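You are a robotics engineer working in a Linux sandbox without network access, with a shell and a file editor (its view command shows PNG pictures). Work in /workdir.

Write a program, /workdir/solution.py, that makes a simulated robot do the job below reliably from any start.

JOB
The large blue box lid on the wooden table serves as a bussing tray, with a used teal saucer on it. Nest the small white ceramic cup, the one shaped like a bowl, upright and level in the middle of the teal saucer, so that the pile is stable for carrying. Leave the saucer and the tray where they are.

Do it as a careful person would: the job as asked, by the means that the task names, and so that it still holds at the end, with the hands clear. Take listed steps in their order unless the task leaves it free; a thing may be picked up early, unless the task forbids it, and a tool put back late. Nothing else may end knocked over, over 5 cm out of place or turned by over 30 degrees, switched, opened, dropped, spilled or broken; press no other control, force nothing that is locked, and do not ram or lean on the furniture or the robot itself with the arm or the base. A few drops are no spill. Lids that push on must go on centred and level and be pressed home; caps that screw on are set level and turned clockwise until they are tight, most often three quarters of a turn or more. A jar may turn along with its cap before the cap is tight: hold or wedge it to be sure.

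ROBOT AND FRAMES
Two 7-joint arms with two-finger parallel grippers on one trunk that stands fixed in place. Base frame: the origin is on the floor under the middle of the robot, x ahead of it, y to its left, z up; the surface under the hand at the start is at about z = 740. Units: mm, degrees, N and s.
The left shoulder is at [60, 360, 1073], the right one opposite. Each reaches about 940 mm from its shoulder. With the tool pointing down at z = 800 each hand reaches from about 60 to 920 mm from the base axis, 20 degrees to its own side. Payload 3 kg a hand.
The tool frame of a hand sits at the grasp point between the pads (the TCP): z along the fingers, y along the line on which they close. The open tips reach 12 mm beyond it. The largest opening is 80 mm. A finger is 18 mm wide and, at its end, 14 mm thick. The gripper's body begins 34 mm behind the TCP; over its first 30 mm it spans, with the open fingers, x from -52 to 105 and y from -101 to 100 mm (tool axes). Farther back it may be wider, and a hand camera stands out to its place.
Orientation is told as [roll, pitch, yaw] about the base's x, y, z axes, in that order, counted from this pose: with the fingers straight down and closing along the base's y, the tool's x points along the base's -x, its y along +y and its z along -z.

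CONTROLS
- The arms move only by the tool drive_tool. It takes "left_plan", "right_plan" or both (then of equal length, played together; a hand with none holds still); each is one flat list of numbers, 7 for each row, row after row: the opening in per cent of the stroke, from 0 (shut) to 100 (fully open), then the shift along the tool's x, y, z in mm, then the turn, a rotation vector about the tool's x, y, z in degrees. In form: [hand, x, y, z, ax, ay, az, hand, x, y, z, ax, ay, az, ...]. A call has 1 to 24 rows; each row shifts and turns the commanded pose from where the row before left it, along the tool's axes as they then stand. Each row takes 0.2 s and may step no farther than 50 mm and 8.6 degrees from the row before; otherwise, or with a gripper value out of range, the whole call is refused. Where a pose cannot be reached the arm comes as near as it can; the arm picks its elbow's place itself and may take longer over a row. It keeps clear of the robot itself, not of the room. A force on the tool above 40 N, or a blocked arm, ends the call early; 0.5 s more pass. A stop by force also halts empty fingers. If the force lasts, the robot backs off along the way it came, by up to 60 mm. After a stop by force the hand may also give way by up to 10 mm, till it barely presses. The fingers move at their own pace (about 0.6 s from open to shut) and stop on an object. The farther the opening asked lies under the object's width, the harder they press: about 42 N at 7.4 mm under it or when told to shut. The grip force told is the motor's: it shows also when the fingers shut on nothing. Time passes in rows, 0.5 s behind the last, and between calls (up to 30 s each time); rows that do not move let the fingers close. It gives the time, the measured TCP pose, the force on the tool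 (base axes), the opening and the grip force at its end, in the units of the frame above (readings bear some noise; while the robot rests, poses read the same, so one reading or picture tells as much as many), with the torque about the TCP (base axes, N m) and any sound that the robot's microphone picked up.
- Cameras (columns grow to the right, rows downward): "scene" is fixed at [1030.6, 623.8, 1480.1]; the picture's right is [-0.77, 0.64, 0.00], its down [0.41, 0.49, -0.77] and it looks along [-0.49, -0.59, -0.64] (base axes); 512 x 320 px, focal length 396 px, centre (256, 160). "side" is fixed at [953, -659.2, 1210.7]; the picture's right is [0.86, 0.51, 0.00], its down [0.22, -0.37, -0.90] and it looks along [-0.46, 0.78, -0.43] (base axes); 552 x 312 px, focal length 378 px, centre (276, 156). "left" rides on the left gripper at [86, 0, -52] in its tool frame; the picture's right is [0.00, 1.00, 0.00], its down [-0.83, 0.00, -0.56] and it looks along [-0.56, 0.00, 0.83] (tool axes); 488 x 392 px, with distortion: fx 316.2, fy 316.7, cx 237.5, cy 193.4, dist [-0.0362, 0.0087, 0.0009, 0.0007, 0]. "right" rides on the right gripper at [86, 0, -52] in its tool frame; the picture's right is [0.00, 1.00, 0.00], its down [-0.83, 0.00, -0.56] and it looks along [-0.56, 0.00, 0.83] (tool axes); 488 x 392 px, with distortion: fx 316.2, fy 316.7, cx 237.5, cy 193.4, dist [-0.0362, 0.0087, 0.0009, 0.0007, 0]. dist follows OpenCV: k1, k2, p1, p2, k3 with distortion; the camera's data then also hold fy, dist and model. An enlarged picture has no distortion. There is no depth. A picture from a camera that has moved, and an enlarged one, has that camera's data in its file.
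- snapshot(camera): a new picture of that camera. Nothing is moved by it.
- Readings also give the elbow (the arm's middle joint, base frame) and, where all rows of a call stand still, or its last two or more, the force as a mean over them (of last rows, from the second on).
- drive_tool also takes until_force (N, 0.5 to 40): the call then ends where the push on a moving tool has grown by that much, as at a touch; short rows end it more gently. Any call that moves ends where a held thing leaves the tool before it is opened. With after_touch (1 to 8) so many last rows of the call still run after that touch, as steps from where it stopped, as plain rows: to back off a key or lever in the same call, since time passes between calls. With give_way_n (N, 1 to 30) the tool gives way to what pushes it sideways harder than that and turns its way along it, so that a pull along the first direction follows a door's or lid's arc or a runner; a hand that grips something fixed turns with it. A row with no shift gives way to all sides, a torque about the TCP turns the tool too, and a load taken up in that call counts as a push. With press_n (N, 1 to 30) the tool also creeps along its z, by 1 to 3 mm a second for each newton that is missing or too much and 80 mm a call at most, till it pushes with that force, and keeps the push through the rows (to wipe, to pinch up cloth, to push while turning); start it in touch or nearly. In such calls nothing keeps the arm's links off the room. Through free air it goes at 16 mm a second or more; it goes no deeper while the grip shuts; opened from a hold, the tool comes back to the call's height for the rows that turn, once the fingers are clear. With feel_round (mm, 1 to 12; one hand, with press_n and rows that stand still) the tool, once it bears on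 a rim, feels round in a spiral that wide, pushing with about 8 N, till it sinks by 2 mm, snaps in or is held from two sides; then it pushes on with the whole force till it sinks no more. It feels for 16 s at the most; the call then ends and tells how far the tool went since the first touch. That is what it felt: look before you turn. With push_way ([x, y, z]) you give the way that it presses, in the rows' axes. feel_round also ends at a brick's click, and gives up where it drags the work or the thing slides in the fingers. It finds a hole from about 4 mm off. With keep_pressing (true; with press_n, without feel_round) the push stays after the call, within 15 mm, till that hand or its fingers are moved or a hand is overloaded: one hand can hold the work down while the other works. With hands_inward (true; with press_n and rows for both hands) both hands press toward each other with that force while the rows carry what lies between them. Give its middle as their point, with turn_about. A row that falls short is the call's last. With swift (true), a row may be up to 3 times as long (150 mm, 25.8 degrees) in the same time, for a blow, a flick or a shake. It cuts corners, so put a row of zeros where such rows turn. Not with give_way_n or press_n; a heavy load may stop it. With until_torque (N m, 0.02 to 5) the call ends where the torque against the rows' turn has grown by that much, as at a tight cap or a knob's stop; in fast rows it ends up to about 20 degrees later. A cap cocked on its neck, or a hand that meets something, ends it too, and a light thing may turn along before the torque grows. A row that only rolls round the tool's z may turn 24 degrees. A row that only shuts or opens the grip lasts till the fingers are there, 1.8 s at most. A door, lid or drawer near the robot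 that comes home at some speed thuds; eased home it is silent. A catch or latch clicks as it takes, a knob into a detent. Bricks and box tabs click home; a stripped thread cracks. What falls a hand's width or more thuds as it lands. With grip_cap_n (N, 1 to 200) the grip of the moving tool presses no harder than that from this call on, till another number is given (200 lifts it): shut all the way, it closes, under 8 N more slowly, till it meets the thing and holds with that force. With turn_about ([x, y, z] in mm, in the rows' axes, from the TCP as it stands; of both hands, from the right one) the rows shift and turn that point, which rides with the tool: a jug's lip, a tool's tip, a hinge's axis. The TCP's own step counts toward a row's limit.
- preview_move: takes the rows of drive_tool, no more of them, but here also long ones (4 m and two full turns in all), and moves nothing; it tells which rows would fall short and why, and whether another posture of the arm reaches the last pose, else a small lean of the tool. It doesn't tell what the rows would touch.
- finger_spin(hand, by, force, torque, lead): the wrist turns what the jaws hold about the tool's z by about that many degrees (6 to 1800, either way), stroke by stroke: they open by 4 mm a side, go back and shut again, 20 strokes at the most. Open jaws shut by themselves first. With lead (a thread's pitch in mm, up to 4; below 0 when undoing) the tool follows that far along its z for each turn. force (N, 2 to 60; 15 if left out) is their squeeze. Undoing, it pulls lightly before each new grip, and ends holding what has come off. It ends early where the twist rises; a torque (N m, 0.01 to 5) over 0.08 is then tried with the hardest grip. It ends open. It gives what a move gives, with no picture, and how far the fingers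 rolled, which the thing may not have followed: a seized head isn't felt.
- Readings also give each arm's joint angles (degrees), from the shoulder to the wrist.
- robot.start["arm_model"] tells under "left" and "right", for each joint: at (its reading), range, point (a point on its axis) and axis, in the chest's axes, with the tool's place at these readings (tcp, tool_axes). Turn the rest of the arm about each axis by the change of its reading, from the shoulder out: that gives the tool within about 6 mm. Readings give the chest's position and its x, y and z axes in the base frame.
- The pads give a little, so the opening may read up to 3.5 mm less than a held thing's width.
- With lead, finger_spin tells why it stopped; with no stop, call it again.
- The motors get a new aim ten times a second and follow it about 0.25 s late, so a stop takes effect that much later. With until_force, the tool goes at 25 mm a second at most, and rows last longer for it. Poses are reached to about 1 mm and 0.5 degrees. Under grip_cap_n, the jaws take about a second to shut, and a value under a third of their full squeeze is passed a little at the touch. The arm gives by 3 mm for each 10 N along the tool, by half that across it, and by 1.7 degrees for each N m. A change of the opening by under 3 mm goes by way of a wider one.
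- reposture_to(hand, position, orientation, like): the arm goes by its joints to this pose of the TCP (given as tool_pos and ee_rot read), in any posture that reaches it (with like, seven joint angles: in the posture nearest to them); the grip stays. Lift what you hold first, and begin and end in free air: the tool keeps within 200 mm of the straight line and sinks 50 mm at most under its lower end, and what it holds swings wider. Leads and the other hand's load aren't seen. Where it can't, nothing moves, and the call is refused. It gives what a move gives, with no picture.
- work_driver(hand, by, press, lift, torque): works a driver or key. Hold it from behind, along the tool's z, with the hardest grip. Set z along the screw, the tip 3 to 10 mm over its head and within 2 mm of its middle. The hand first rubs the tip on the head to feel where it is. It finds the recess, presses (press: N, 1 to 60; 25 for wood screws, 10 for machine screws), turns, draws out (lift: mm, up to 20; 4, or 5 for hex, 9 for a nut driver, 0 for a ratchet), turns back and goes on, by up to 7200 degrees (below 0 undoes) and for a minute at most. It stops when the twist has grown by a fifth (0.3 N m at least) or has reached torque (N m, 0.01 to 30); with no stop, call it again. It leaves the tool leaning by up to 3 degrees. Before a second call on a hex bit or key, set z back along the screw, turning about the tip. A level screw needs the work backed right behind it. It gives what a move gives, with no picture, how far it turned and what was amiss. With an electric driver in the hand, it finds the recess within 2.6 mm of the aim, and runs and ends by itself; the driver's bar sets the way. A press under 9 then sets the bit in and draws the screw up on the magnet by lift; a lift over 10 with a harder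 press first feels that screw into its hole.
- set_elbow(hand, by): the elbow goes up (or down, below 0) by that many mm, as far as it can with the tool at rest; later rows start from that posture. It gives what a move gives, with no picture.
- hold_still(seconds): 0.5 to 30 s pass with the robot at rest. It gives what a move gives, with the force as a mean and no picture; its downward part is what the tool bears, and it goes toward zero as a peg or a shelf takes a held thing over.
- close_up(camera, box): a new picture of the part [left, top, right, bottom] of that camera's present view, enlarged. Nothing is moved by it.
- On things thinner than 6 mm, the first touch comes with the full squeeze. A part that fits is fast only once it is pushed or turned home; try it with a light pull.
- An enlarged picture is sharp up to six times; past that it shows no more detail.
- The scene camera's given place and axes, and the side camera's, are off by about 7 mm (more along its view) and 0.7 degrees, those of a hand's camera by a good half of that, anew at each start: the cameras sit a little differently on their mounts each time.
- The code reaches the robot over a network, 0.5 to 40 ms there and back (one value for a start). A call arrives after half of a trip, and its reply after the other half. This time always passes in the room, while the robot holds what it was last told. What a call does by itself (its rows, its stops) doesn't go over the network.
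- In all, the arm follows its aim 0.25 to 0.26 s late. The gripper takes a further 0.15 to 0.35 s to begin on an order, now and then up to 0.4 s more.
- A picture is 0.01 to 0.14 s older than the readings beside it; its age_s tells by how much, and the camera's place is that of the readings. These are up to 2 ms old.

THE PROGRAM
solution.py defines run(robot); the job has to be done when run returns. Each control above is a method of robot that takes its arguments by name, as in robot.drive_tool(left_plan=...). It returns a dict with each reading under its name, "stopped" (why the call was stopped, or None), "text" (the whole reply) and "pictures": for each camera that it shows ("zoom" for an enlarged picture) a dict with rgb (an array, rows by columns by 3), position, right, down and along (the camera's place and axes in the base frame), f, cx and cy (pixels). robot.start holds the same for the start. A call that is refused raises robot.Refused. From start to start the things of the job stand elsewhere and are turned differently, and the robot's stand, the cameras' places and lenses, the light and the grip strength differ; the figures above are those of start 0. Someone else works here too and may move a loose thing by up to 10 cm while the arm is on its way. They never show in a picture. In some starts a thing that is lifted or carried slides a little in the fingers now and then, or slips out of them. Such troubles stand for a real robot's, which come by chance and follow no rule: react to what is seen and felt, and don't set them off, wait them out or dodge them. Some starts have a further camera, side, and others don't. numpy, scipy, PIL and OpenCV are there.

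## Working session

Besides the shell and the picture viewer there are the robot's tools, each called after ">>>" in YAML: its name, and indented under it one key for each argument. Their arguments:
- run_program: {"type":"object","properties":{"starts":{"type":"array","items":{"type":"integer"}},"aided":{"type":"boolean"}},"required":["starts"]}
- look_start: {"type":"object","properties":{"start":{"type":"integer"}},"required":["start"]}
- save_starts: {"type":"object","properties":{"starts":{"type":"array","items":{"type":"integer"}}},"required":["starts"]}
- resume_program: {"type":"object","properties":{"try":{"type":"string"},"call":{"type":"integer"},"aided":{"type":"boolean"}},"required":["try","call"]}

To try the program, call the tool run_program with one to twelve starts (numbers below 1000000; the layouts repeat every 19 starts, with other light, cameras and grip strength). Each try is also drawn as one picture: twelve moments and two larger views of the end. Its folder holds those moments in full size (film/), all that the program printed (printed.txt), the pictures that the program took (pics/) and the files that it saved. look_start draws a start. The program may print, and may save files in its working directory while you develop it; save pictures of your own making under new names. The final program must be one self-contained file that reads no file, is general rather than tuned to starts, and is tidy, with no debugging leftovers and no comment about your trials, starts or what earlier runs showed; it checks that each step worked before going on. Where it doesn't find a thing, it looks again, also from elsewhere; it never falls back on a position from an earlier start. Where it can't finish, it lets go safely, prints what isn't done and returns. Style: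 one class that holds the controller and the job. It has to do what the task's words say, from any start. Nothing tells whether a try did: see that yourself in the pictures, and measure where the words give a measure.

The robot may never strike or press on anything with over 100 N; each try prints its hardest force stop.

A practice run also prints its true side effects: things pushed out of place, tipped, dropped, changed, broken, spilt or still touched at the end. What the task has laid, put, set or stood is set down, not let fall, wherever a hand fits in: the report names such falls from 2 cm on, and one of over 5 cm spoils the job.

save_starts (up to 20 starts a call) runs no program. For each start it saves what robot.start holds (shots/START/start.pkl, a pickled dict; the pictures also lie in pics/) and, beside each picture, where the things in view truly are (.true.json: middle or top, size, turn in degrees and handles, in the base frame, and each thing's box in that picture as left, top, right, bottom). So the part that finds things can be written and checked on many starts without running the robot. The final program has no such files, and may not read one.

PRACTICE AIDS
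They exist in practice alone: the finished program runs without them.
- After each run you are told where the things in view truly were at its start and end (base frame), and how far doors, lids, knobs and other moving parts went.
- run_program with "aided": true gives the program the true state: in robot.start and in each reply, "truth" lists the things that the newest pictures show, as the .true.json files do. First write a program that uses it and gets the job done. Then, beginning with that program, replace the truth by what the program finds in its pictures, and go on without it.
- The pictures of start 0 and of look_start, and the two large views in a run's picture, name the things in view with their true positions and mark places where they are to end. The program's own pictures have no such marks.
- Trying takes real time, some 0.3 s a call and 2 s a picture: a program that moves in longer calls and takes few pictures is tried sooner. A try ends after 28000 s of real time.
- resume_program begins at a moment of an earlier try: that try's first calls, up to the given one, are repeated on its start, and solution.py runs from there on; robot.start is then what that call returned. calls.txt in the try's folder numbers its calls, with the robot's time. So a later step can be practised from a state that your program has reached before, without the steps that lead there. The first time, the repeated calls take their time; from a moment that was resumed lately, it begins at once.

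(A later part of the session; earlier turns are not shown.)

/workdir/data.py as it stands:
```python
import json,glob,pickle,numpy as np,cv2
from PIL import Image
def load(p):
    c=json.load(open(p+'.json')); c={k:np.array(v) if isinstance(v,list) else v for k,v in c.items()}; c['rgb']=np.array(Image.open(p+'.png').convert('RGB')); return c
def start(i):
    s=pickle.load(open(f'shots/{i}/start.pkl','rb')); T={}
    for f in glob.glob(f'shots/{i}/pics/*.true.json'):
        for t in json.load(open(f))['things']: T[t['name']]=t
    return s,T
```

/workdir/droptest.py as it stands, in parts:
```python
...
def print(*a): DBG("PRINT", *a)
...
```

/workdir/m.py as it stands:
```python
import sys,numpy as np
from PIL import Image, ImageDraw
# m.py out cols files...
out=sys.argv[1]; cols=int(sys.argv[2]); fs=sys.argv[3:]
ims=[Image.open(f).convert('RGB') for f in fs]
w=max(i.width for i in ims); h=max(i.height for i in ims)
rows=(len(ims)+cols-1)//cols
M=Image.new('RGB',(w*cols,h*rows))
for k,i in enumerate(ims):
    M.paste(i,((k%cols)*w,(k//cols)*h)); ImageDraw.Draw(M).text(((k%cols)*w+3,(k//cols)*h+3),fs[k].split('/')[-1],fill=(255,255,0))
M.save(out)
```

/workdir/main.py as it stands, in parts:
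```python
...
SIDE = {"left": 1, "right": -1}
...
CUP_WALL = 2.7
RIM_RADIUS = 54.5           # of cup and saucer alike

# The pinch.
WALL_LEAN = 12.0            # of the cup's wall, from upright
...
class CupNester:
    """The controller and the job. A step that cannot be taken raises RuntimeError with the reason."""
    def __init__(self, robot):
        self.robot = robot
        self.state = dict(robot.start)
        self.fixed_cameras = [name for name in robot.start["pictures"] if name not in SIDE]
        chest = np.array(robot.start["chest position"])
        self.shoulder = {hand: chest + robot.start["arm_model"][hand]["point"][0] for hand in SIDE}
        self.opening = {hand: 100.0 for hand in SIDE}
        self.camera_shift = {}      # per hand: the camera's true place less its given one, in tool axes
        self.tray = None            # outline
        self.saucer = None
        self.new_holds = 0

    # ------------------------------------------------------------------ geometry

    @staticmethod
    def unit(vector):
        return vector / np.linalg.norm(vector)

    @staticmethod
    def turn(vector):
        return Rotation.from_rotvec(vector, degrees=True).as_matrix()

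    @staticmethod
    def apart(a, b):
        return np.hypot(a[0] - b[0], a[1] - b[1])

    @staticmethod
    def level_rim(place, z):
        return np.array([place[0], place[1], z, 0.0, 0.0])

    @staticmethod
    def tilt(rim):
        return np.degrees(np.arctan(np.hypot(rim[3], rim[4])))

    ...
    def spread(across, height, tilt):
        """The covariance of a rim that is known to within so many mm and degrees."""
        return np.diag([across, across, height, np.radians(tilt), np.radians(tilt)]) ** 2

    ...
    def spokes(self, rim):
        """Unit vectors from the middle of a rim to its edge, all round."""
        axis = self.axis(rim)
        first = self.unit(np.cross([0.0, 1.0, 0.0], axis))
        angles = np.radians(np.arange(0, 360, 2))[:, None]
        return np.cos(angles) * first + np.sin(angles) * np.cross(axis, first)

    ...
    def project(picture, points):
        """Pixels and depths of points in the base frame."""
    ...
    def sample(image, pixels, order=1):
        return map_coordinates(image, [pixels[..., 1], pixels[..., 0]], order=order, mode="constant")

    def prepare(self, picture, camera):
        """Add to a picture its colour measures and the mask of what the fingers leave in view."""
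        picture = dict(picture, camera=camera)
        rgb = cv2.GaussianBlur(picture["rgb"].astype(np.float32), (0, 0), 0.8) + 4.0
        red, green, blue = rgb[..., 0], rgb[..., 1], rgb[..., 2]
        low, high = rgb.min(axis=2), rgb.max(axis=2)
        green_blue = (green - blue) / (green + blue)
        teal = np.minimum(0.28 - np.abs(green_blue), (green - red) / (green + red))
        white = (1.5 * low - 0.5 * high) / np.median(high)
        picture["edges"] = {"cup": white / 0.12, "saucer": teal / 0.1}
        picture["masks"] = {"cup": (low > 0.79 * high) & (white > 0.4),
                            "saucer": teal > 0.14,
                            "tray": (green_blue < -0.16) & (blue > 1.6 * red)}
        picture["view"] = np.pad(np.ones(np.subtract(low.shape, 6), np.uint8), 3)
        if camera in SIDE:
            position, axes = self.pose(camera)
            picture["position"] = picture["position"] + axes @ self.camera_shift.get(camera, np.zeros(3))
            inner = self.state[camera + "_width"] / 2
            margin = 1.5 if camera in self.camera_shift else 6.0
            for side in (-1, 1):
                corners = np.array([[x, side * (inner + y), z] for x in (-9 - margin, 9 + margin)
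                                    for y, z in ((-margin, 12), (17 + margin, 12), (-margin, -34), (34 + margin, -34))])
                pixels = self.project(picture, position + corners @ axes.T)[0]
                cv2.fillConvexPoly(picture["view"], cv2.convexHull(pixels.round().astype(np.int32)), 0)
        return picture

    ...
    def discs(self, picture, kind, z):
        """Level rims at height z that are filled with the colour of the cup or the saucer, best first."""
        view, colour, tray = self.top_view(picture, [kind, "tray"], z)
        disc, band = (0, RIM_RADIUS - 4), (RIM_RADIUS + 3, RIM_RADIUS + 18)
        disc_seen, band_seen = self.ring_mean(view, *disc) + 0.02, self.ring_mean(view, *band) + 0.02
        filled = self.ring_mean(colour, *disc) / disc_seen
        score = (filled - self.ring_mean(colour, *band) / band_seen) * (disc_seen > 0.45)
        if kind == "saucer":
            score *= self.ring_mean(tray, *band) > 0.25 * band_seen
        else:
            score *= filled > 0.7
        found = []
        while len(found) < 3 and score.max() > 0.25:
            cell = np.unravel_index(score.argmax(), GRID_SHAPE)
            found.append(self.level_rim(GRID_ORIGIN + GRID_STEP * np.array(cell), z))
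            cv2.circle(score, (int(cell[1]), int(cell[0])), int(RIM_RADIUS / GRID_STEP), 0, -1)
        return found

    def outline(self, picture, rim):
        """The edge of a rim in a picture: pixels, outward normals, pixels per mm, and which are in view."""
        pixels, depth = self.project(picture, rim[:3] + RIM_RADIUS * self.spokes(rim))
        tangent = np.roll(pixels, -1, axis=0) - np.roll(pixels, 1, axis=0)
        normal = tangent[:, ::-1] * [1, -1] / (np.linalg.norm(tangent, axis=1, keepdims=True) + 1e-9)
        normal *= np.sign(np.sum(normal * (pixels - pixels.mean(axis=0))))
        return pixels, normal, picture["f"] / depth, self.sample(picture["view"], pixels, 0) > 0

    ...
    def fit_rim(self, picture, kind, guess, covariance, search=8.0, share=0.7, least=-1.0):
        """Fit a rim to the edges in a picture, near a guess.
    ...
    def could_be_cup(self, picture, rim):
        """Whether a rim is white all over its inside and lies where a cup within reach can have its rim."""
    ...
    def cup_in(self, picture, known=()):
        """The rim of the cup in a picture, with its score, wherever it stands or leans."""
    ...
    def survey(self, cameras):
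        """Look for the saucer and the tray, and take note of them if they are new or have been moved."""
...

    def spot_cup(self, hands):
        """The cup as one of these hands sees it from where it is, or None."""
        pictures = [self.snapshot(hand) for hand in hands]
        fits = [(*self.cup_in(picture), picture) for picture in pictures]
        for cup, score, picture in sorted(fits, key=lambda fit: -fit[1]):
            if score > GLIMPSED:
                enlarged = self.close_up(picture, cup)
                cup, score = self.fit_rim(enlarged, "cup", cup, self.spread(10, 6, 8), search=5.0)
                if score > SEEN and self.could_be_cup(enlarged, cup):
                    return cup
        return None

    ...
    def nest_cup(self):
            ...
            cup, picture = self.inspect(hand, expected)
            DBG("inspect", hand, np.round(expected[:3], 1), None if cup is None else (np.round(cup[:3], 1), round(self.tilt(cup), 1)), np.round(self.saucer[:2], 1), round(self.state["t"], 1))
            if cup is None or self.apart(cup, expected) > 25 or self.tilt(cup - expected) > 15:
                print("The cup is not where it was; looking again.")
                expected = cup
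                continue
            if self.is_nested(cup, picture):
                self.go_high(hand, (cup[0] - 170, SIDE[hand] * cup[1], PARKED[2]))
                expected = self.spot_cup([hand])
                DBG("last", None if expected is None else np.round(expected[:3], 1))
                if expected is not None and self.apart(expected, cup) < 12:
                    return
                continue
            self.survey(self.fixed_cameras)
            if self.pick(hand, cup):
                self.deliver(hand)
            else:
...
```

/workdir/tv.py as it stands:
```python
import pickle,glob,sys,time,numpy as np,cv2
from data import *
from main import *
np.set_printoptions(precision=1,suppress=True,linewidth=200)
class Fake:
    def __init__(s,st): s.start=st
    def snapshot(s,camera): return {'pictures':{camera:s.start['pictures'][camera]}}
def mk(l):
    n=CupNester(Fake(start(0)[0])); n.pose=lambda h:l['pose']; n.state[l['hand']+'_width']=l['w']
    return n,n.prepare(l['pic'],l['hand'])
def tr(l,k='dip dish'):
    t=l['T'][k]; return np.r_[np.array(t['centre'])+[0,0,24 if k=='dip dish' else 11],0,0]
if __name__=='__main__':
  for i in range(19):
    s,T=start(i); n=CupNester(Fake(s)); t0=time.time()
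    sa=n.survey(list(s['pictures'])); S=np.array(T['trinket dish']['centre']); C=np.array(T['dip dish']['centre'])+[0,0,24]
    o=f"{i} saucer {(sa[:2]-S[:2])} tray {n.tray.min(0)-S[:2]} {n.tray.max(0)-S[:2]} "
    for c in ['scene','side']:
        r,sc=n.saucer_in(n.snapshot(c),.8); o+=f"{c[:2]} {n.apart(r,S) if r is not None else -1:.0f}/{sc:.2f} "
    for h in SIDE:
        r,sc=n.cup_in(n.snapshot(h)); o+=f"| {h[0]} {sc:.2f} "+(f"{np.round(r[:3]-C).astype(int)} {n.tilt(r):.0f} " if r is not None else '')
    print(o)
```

```bash
cd /workdir && cat > t12.py <<'E'
from tv import *
import os,main
main.DBG=lambda *a:None
from multiprocessing import Pool
def one(i):
    s,T=start(i); n=CupNester(Fake(s))
    sa=n.survey(list(s['pictures'])); S=np.array(T['trinket dish']['centre'])
    o=dict(i=i,sa=-1 if sa is None else n.apart(sa,S))
    if sa is None: return o
    o['tray']=np.abs(np.r_[n.tray.min(0)-S[:2],n.tray.max(0)-S[:2]]-[-98,-155,98,155]).max()
    for h in SIDE:
        rgb=s['pictures'][h]['rgb'].reshape(-1,3).astype(float)
        wood=rgb[(rgb[:,0]>rgb[:,2]*1.05)&(rgb[:,0]>np.percentile(rgb[:,0],50))]; m=np.median(wood,0) if len(wood) else np.ones(3)
        o[h]=(m[0],m[2]/m[0],m[1]/m[0])
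    C=np.array(T['dip dish']['centre'])+[0,0,24] if 'dip dish' in T else None
    p=n.snapshot('left'); r,sc=n.cup_in(p); o['sc']=sc; o['err']=-1 if r is None or C is None else n.apart(r,C); o['tilt']=-1 if r is None else n.tilt(r)
    if C is not None:
        o['inview']=n.outline(p,np.r_[C,0,0])[3].mean()
    r,sc=n.cup_in(n.snapshot('right')); o['rsc']=sc; o['rerr']=-1 if r is None or C is None else n.apart(r,C)
    return o
if __name__=='__main__':
  with Pool(4) as p: R=p.map(one,sorted(int(d) for d in os.listdir('shots') if int(d)>1000))
  pickle.dump(R,open('t12.pkl','wb'))
  print('n',len(R),'saucer err max',max(o['sa'] for o in R),'min',min(o['sa'] for o in R),'tray max',max(o.get('tray',0) for o in R))
  for o in R:
    if o['sa']<0 or o['sc']<0.7 or o['err']>15 or o['tilt']>4 or (o['rsc']>.25 and o['rerr']>15): print({k:(np.round(v,2).tolist()) for k,v in o.items()})
  for h in SIDE:
    for k,name in enumerate(('bright','b/r','g/r')):
        a=sorted(R,key=lambda o:o[h][k]); print(h,name,[(o['i'],round(float(o[h][k]),2)) for o in a[:3]+a[-3:]])
E
python t12.py
```

```text
n 120 saucer err max 12.477646071072902 min 0.15405079606984012 tray max 34.0
{'i': 1001, 'sa': 9.58, 'tray': 10.0, 'left': [191.0, 0.59, 0.76], 'right': [173.0, 0.64, 0.82], 'sc': 0.0, 'err': -1, 'tilt': -1, 'inview': 0.0, 'rsc': 0.0, 'rerr': -1}
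{'i': 8001, 'sa': 7.53, 'tray': 4.0, 'left': [174.0, 0.71, 0.83], 'right': [206.0, 0.67, 0.82], 'sc': 0.24, 'err': 495.37, 'tilt': 4.12, 'inview': 0.0, 'rsc': 0.0, 'rerr': -1}
{'i': 8005, 'sa': 9.42, 'tray': 15.0, 'left': [192.0, 0.64, 0.81], 'right': [188.0, 0.69, 0.86], 'sc': 0.32, 'err': 725.53, 'tilt': 3.89, 'inview': 0.0, 'rsc': 0.34, 'rerr': 39.36}
{'i': 8020, 'sa': 5.35, 'tray': 4.0, 'left': [233.0, 0.68, 0.84], 'right': [202.0, 0.67, 0.83], 'sc': 0.1, 'err': 376.1, 'tilt': 6.54, 'inview': 1.0, 'rsc': 0.03, 'rerr': 121.44}
{'i': 8035, 'sa': 5.27, 'tray': 4.0, 'left': [168.0, 0.71, 0.86], 'right': [157.0, 0.64, 0.83], 'sc': 0.19, 'err': 444.67, 'tilt': 4.23, 'inview': 0.0, 'rsc': 0.0, 'rerr': -1}
{'i': 8042, 'sa': 2.68, 'tray': 5.27, 'left': [185.0, 0.65, 0.83], 'right': [215.0, 0.58, 0.76], 'sc': 0.0, 'err': -1, 'tilt': -1, 'inview': 0.0, 'rsc': 0.0, 'rerr': -1}
{'i': 8043, 'sa': 4.42, 'tray': 6.0, 'left': [148.0, 0.78, 0.91], 'right': [162.0, 0.72, 0.85], 'sc': 0.09, 'err': 368.39, 'tilt': 2.96, 'inview': 1.0, 'rsc': 0.44, 'rerr': 26.4}
{'i': 100010, 'sa': 3.97, 'tray': 5.0, 'left': [194.0, 0.75, 0.86], 'right': [187.0, 0.68, 0.84], 'sc': 0.19, 'err': 492.37, 'tilt': 8.86, 'inview': 0.0, 'rsc': 0.0, 'rerr': -1}
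{'i': 200011, 'sa': 3.34, 'tray': 7.0, 'left': [190.0, 0.79, 0.89], 'right': [199.0, 0.69, 0.83], 'sc': 0.02, 'err': 451.96, 'tilt': 10.84, 'inview': 0.0, 'rsc': 0.07, 'rerr': 419.52}
left bright [(8067, 135.0), (8026, 142.0), (8076, 146.0), (123456, 236.0), (70007, 248.0), (8010, 255.0)]
left b/r [(8096, 0.56), (90009, 0.57), (8083, 0.57), (100010, 0.75), (8043, 0.78), (200011, 0.79)]
left g/r [(8096, 0.75), (1001, 0.76), (8083, 0.77), (700016, 0.89), (200011, 0.89), (8043, 0.91)]
right bright [(8076, 135.0), (8052, 145.0), (8081, 149.0), (8088, 233.0), (8077, 248.0), (8072, 251.0)]
right b/r [(8088, 0.43), (8074, 0.5), (8013, 0.55), (300012, 0.76), (123456, 0.76), (8052, 0.78)]
right g/r [(8088, 0.64), (8074, 0.72), (8070, 0.76), (123456, 0.88), (8029, 0.89), (8052, 0.91)]
```

```bash
cd /workdir && python m.py /tmp/a.png 3 shots/8020/pics/000_left.png shots/8043/pics/000_left.png shots/8043/pics/000_right.png shots/8010/pics/000_left.png shots/8088/pics/000_right.png shots/8072/pics/000_right.png; python - <<'E'
import sys; sys.path.insert(0,'/workdir')
from tv import *
for i in (8020,8043):
    s,T=start(i); n=CupNester(Fake(s)); n.survey(list(s['pictures'])); C=np.r_[np.array(T['dip dish']['centre'])+[0,0,24],0,0]
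    p=n.snapshot('left'); print(i,C,n.project(p,C[None,:3])[0]); r,sc=n.fit_rim(p,'cup',C,n.spread(15,15,8)); print(r,sc,n.could_be_cup(p,r),n.discs(p,'cup',789))
    pts=r[:3]+RIM_RADIUS*np.vstack([k*n.spokes(r) for k in (.25,.5,.7,.85)]); px=n.project(p,pts)[0].astype(int)
    c=p['rgb'][px[:,1].clip(0,391),px[:,0].clip(0,487)].astype(float); print('ratio pct',np.percentile(c.min(1)/c.max(1),[5,25,50,75]).round(3).tolist(),np.median(c,0),p['masks']['cup'][px[:,1].clip(0,391),px[:,0].clip(0,487)].mean())
E
```

```text
8020 [827. 325. 789.   0.   0.] [[288.6 293.1]]
[824.  326.2 797.4  -0.   -0. ] 0.830957539876302 True [array([471., 442., 789.,   0.,   0.]), array([462., 262., 789.,   0.,   0.]), array([987., 274., 789.,   0.,   0.])]
ratio pct [0.964, 0.972, 0.982, 0.996] [235. 238. 243.] 1.0
8043 [844.  27. 789.   0.   0.] [[122.6 234.9]]
[843.3  27.2 789.7  -0.    0. ] 0.9380240546332466 True [array([1089.,  367.,  789.,    0.,    0.]), array([561., 262., 789.,   0.,   0.]), array([1023.,  226.,  789.,    0.,    0.])]
ratio pct [0.802, 0.81, 0.816, 0.827] [154. 170. 190.] 1.0
```

View /tmp/a.png

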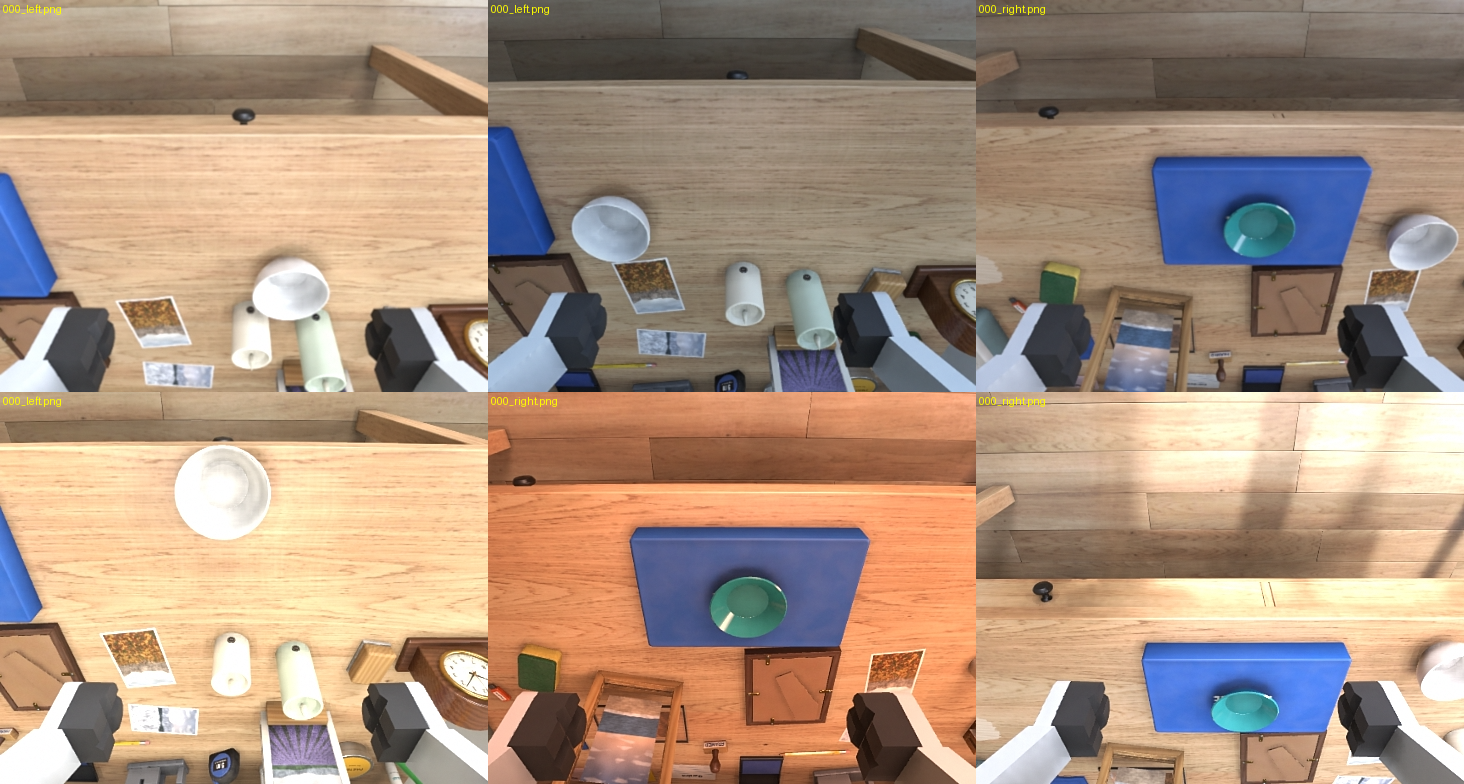

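```bash
cd /workdir && cat > t13.py <<'E'
from tv import *
import os
rows=[]
for i in sorted(int(d) for d in os.listdir('shots')):
    s,T=start(i); n=CupNester(Fake(s))
    if 'dip dish' not in T: continue
    C=np.r_[np.array(T['dip dish']['centre'])+[0,0,24],0,0]
    for cam,p in s['pictures'].items():
        rgb=p['rgb'].reshape(-1,3)+4.0
        med=np.median(rgb/rgb[:,:1],0)
        q=n.prepare(p,cam)
        pts=C[:3]+RIM_RADIUS*np.vstack([k*n.spokes(C) for k in (.25,.5,.7)]); px=n.project(q,pts)[0]
        seen=n.sample(q['view'],px,0)>0
        cup=np.full(3,np.nan)
        if seen.mean()>.8:
            px=px[seen].round().astype(int); c=p['rgb'][px[:,1],px[:,0]]+4.0; cup=np.median(c/c[:,:1],0)
        rows.append((i,cam,med,cup))
np.set_printoptions(precision=3)
for cam in ('left','right','scene','side'):
    R=[r for r in rows if r[1]==cam]; med=np.array([r[2] for r in R]); cup=np.array([r[3] for r in R]); ok=~np.isnan(cup[:,0])
    print(cam,ok.sum(),'median colour g,b pct',np.percentile(med[:,1:],[0,5,50,95,100],axis=0).T.round(2).tolist())
    print('   cup raw',np.percentile(cup[ok,1:],[0,5,50,95,100],axis=0).T.round(2).tolist())
    print('   cup/med',np.percentile((cup/med)[ok,1:],[0,5,50,95,100],axis=0).T.round(2).tolist())
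    k=np.median((cup/med)[ok],0); w=(cup/med/k)[ok]
    print('   whiteness raw',np.percentile(cup[ok].min(1)/cup[ok].max(1),[0,2,10,50]).round(2),'balanced',np.percentile(w.min(1)/w.max(1),[0,2,10,50]).round(2))
E
python t13.py
```

```text
left 131 median colour g,b pct [[0.75, 0.78, 0.83, 0.87, 0.92], [0.56, 0.6, 0.67, 0.73, 0.81]]
   cup raw [[0.89, 0.93, 0.99, 1.04, 1.1], [0.84, 0.89, 0.99, 1.09, 1.22]]
   cup/med [[1.15, 1.17, 1.19, 1.2, 1.21], [1.4, 1.43, 1.48, 1.53, 1.56]]
   whiteness raw [0.82 0.86 0.89 0.95] balanced [0.95 0.95 0.97 0.99]
right 5 median colour g,b pct [[0.65, 0.79, 0.84, 0.89, 0.92], [0.45, 0.62, 0.69, 0.77, 0.83]]
   cup raw [[0.95, 0.95, 0.97, 1.02, 1.03], [0.9, 0.91, 0.95, 1.08, 1.09]]
   cup/med [[1.16, 1.16, 1.17, 1.19, 1.19], [1.41, 1.41, 1.42, 1.48, 1.49]]
   whiteness raw [0.9  0.9  0.91 0.93] balanced [0.95 0.96 0.97 0.99]
scene 139 median colour g,b pct [[0.78, 0.84, 0.9, 0.96, 1.02], [0.64, 0.7, 0.81, 0.91, 1.02]]
   cup raw [[0.85, 0.93, 0.98, 1.03, 1.08], [0.77, 0.88, 0.98, 1.06, 1.13]]
   cup/med [[1.04, 1.05, 1.09, 1.15, 1.17], [1.05, 1.11, 1.19, 1.36, 1.41]]
   whiteness raw [0.77 0.87 0.91 0.96] balanced [0.84 0.86 0.9  0.96]
side 139 median colour g,b pct [[0.8, 0.88, 0.93, 0.99, 1.03], [0.67, 0.78, 0.87, 1.0, 1.07]]
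   cup raw [[0.87, 0.93, 0.98, 1.03, 1.07], [0.81, 0.89, 0.97, 1.07, 1.14]]
   cup/med [[1.0, 1.03, 1.05, 1.08, 1.13], [1.01, 1.06, 1.12, 1.17, 1.31]]
   whiteness raw [0.81 0.87 0.9  0.95] balanced [0.85 0.93 0.95 0.98]
```

```bash
cd /workdir && cp main.py main_v2.py && python - <<'E'
s=open('main.py').read()
s=s.replace('''RIM_RADIUS = 54.5           # of cup and saucer alike
''','''RIM_RADIUS = 54.5           # of cup and saucer alike
WOOD_COLOUR = np.array([1.0, 0.84, 0.675])
''')
s=s.replace('''        self.opening = {hand: 100.0 for hand in SIDE}
''','''        self.opening = {hand: 100.0 for hand in SIDE}
        self.balance = {hand: self.colour_gains(robot.start["pictures"][hand]) for hand in SIDE}
''')
s=s.replace('''    def prepare(self, picture, camera):
''','''    @staticmethod
    def colour_gains(picture):
        """The gains that undo a camera's colour cast, from a picture that shows mostly wood."""
        rgb = picture["rgb"].reshape(-1, 3) + 4.0
        gains = WOOD_COLOUR / np.median(rgb / rgb[:, :1], axis=0)
        return gains / gains.min()

    def prepare(self, picture, camera):
''')
s=s.replace('''        rgb = cv2.GaussianBlur(picture["rgb"].astype(np.float32), (0, 0), 0.8) + 4.0
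''','''        rgb = np.minimum(picture["rgb"] * self.balance.get(camera, 1.0), 255).astype(np.float32)
        rgb = cv2.GaussianBlur(rgb, (0, 0), 0.8) + 4.0
''')
open('main.py','w').write(s)
E
cat > t14.py <<'E'
from tv import *
import os,main,types
from multiprocessing import Pool
src=open('main.py').read()
def variant(th,k):
    m=types.ModuleType('v'); exec(src.replace('0.79 * high',f'{th} * high').replace('len(found) < 3',f'len(found) < {k}'),m.__dict__); m.DBG=lambda *a:None; return m.CupNester
V={k:variant(*k) for k in [(0.79,3),(0.79,5),(0.83,3),(0.83,5),(0.86,5)]}
def one(i):
    s,T=start(i); out={}
    if 'dip dish' not in T: return i,out
    C=np.r_[np.array(T['dip dish']['centre'])+[0,0,24],0,0]; S=np.array(T['trinket dish']['centre'])
    for key,cls in V.items():
        n=cls(Fake(s)); sa=n.survey(list(s['pictures'])); res=[]
        for h in SIDE:
            p=n.snapshot(h); r,sc=n.cup_in(p); res.append((n.outline(p,C)[3].mean(),sc,-1 if r is None else n.apart(r,C),-1 if r is None else n.tilt(r)))
        out[key]=(n.apart(sa,S),np.abs(np.r_[n.tray.min(0)-S[:2],n.tray.max(0)-S[:2]]-[-98,-155,98,155]).max(),res)
    return i,out
if __name__=='__main__':
  with Pool(os.cpu_count()) as p: R=p.map(one,sorted(int(d) for d in os.listdir('shots')))
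  for key in V:
    A=np.array([(i,)+r for i,o in R if o for r in o[key][2]])
    inview=A[:,1]>.8; good=(A[:,2]>.5)&(A[:,3]<15)&(A[:,4]<5)
    print(key,'saucer',max(o[key][0] for i,o in R if o).round(1),'tray',max(o[key][1] for i,o in R if o).round(),'in view',inview.sum(),'found',(inview&good).sum(),'min sc',A[inview&good,2].min().round(2))
    print('   missed',A[inview&~good].round(2).tolist()); print('   false',A[(A[:,2]>.3)&(A[:,3]>30)].round(2).tolist())
E
nproc; time OMP_NUM_THREADS=1 OPENBLAS_NUM_THREADS=1 python t14.py
```

```text
2
Still running in the background as job /tmp/bash_jobs.1000/a225f146072e (pid 6139).
```

```bash
cat /tmp/bash_jobs.1000/a225f146072e/stdout /tmp/bash_jobs.1000/a225f146072e/stderr
```

```text
2
(0.79, 3) saucer 12.5 tray 34.0 in view 132 found 132 min sc 0.75
   missed []
   false [[8005.0, 0.0, 0.32, 725.53, 3.67], [8005.0, 0.58, 0.32, 37.83, 30.16]]
(0.79, 5) saucer 12.5 tray 34.0 in view 132 found 132 min sc 0.75
   missed []
   false [[8005.0, 0.0, 0.32, 725.53, 3.67], [8005.0, 0.58, 0.32, 37.83, 30.16]]
(0.83, 3) saucer 12.5 tray 34.0 in view 132 found 132 min sc 0.75
   missed []
   false [[8005.0, 0.0, 0.32, 725.57, 2.61]]
(0.83, 5) saucer 12.5 tray 34.0 in view 132 found 132 min sc 0.75
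   missed []
   false [[8005.0, 0.0, 0.32, 725.57, 2.61]]
(0.86, 5) saucer 12.5 tray 34.0 in view 132 found 132 min sc 0.75
   missed []
   false [[8005.0, 0.0, 0.32, 725.61, 2.52]]

real	19m41.218s
user	32m23.461s
sys	3m5.312s
```

```bash
cd /workdir && python - <<'E'
s=open('main.py').read()
s=s.replace('(low > 0.79 * high)','(low > 0.82 * high)')
s=s.replace('''    def spot_cup(self, hands):''','''    def spot_cup(self, hands, known=()):''')
s=s.replace('''fits = [(*self.cup_in(picture), picture) for picture in pictures]''','''fits = [(*self.cup_in(picture, known), picture) for picture in pictures]''')
s=s.replace('''expected = self.spot_cup([hand])''','''expected = self.spot_cup([hand], [cup])''')
open('main.py','w').write(s)
E
cp main.py solution.py; python -c "import solution"; diff main_v2.py main.py
```

```text
28a29
> WOOD_COLOUR = np.array([1.0, 0.84, 0.675])
79a81
>         self.balance = {hand: self.colour_gains(robot.start["pictures"][hand]) for hand in SIDE}
272a275,281
>     @staticmethod
>     def colour_gains(picture):
>         """The gains that undo a camera's colour cast, from a picture that shows mostly wood."""
>         rgb = picture["rgb"].reshape(-1, 3) + 4.0
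>         gains = WOOD_COLOUR / np.median(rgb / rgb[:, :1], axis=0)
>         return gains / gains.min()
> 
276c285,286
<         rgb = cv2.GaussianBlur(picture["rgb"].astype(np.float32), (0, 0), 0.8) + 4.0
---
>         rgb = np.minimum(picture["rgb"] * self.balance.get(camera, 1.0), 255).astype(np.float32)
>         rgb = cv2.GaussianBlur(rgb, (0, 0), 0.8) + 4.0
283c293
<         picture["masks"] = {"cup": (low > 0.79 * high) & (white > 0.4),
---
>         picture["masks"] = {"cup": (low > 0.82 * high) & (white > 0.4),
478c488
<     def spot_cup(self, hands):
---
>     def spot_cup(self, hands, known=()):
481c491
<         fits = [(*self.cup_in(picture), picture) for picture in pictures]
---
>         fits = [(*self.cup_in(picture, known), picture) for picture in pictures]
758c768
<                 expected = self.spot_cup([hand])
---
>                 expected = self.spot_cup([hand], [cup])
```

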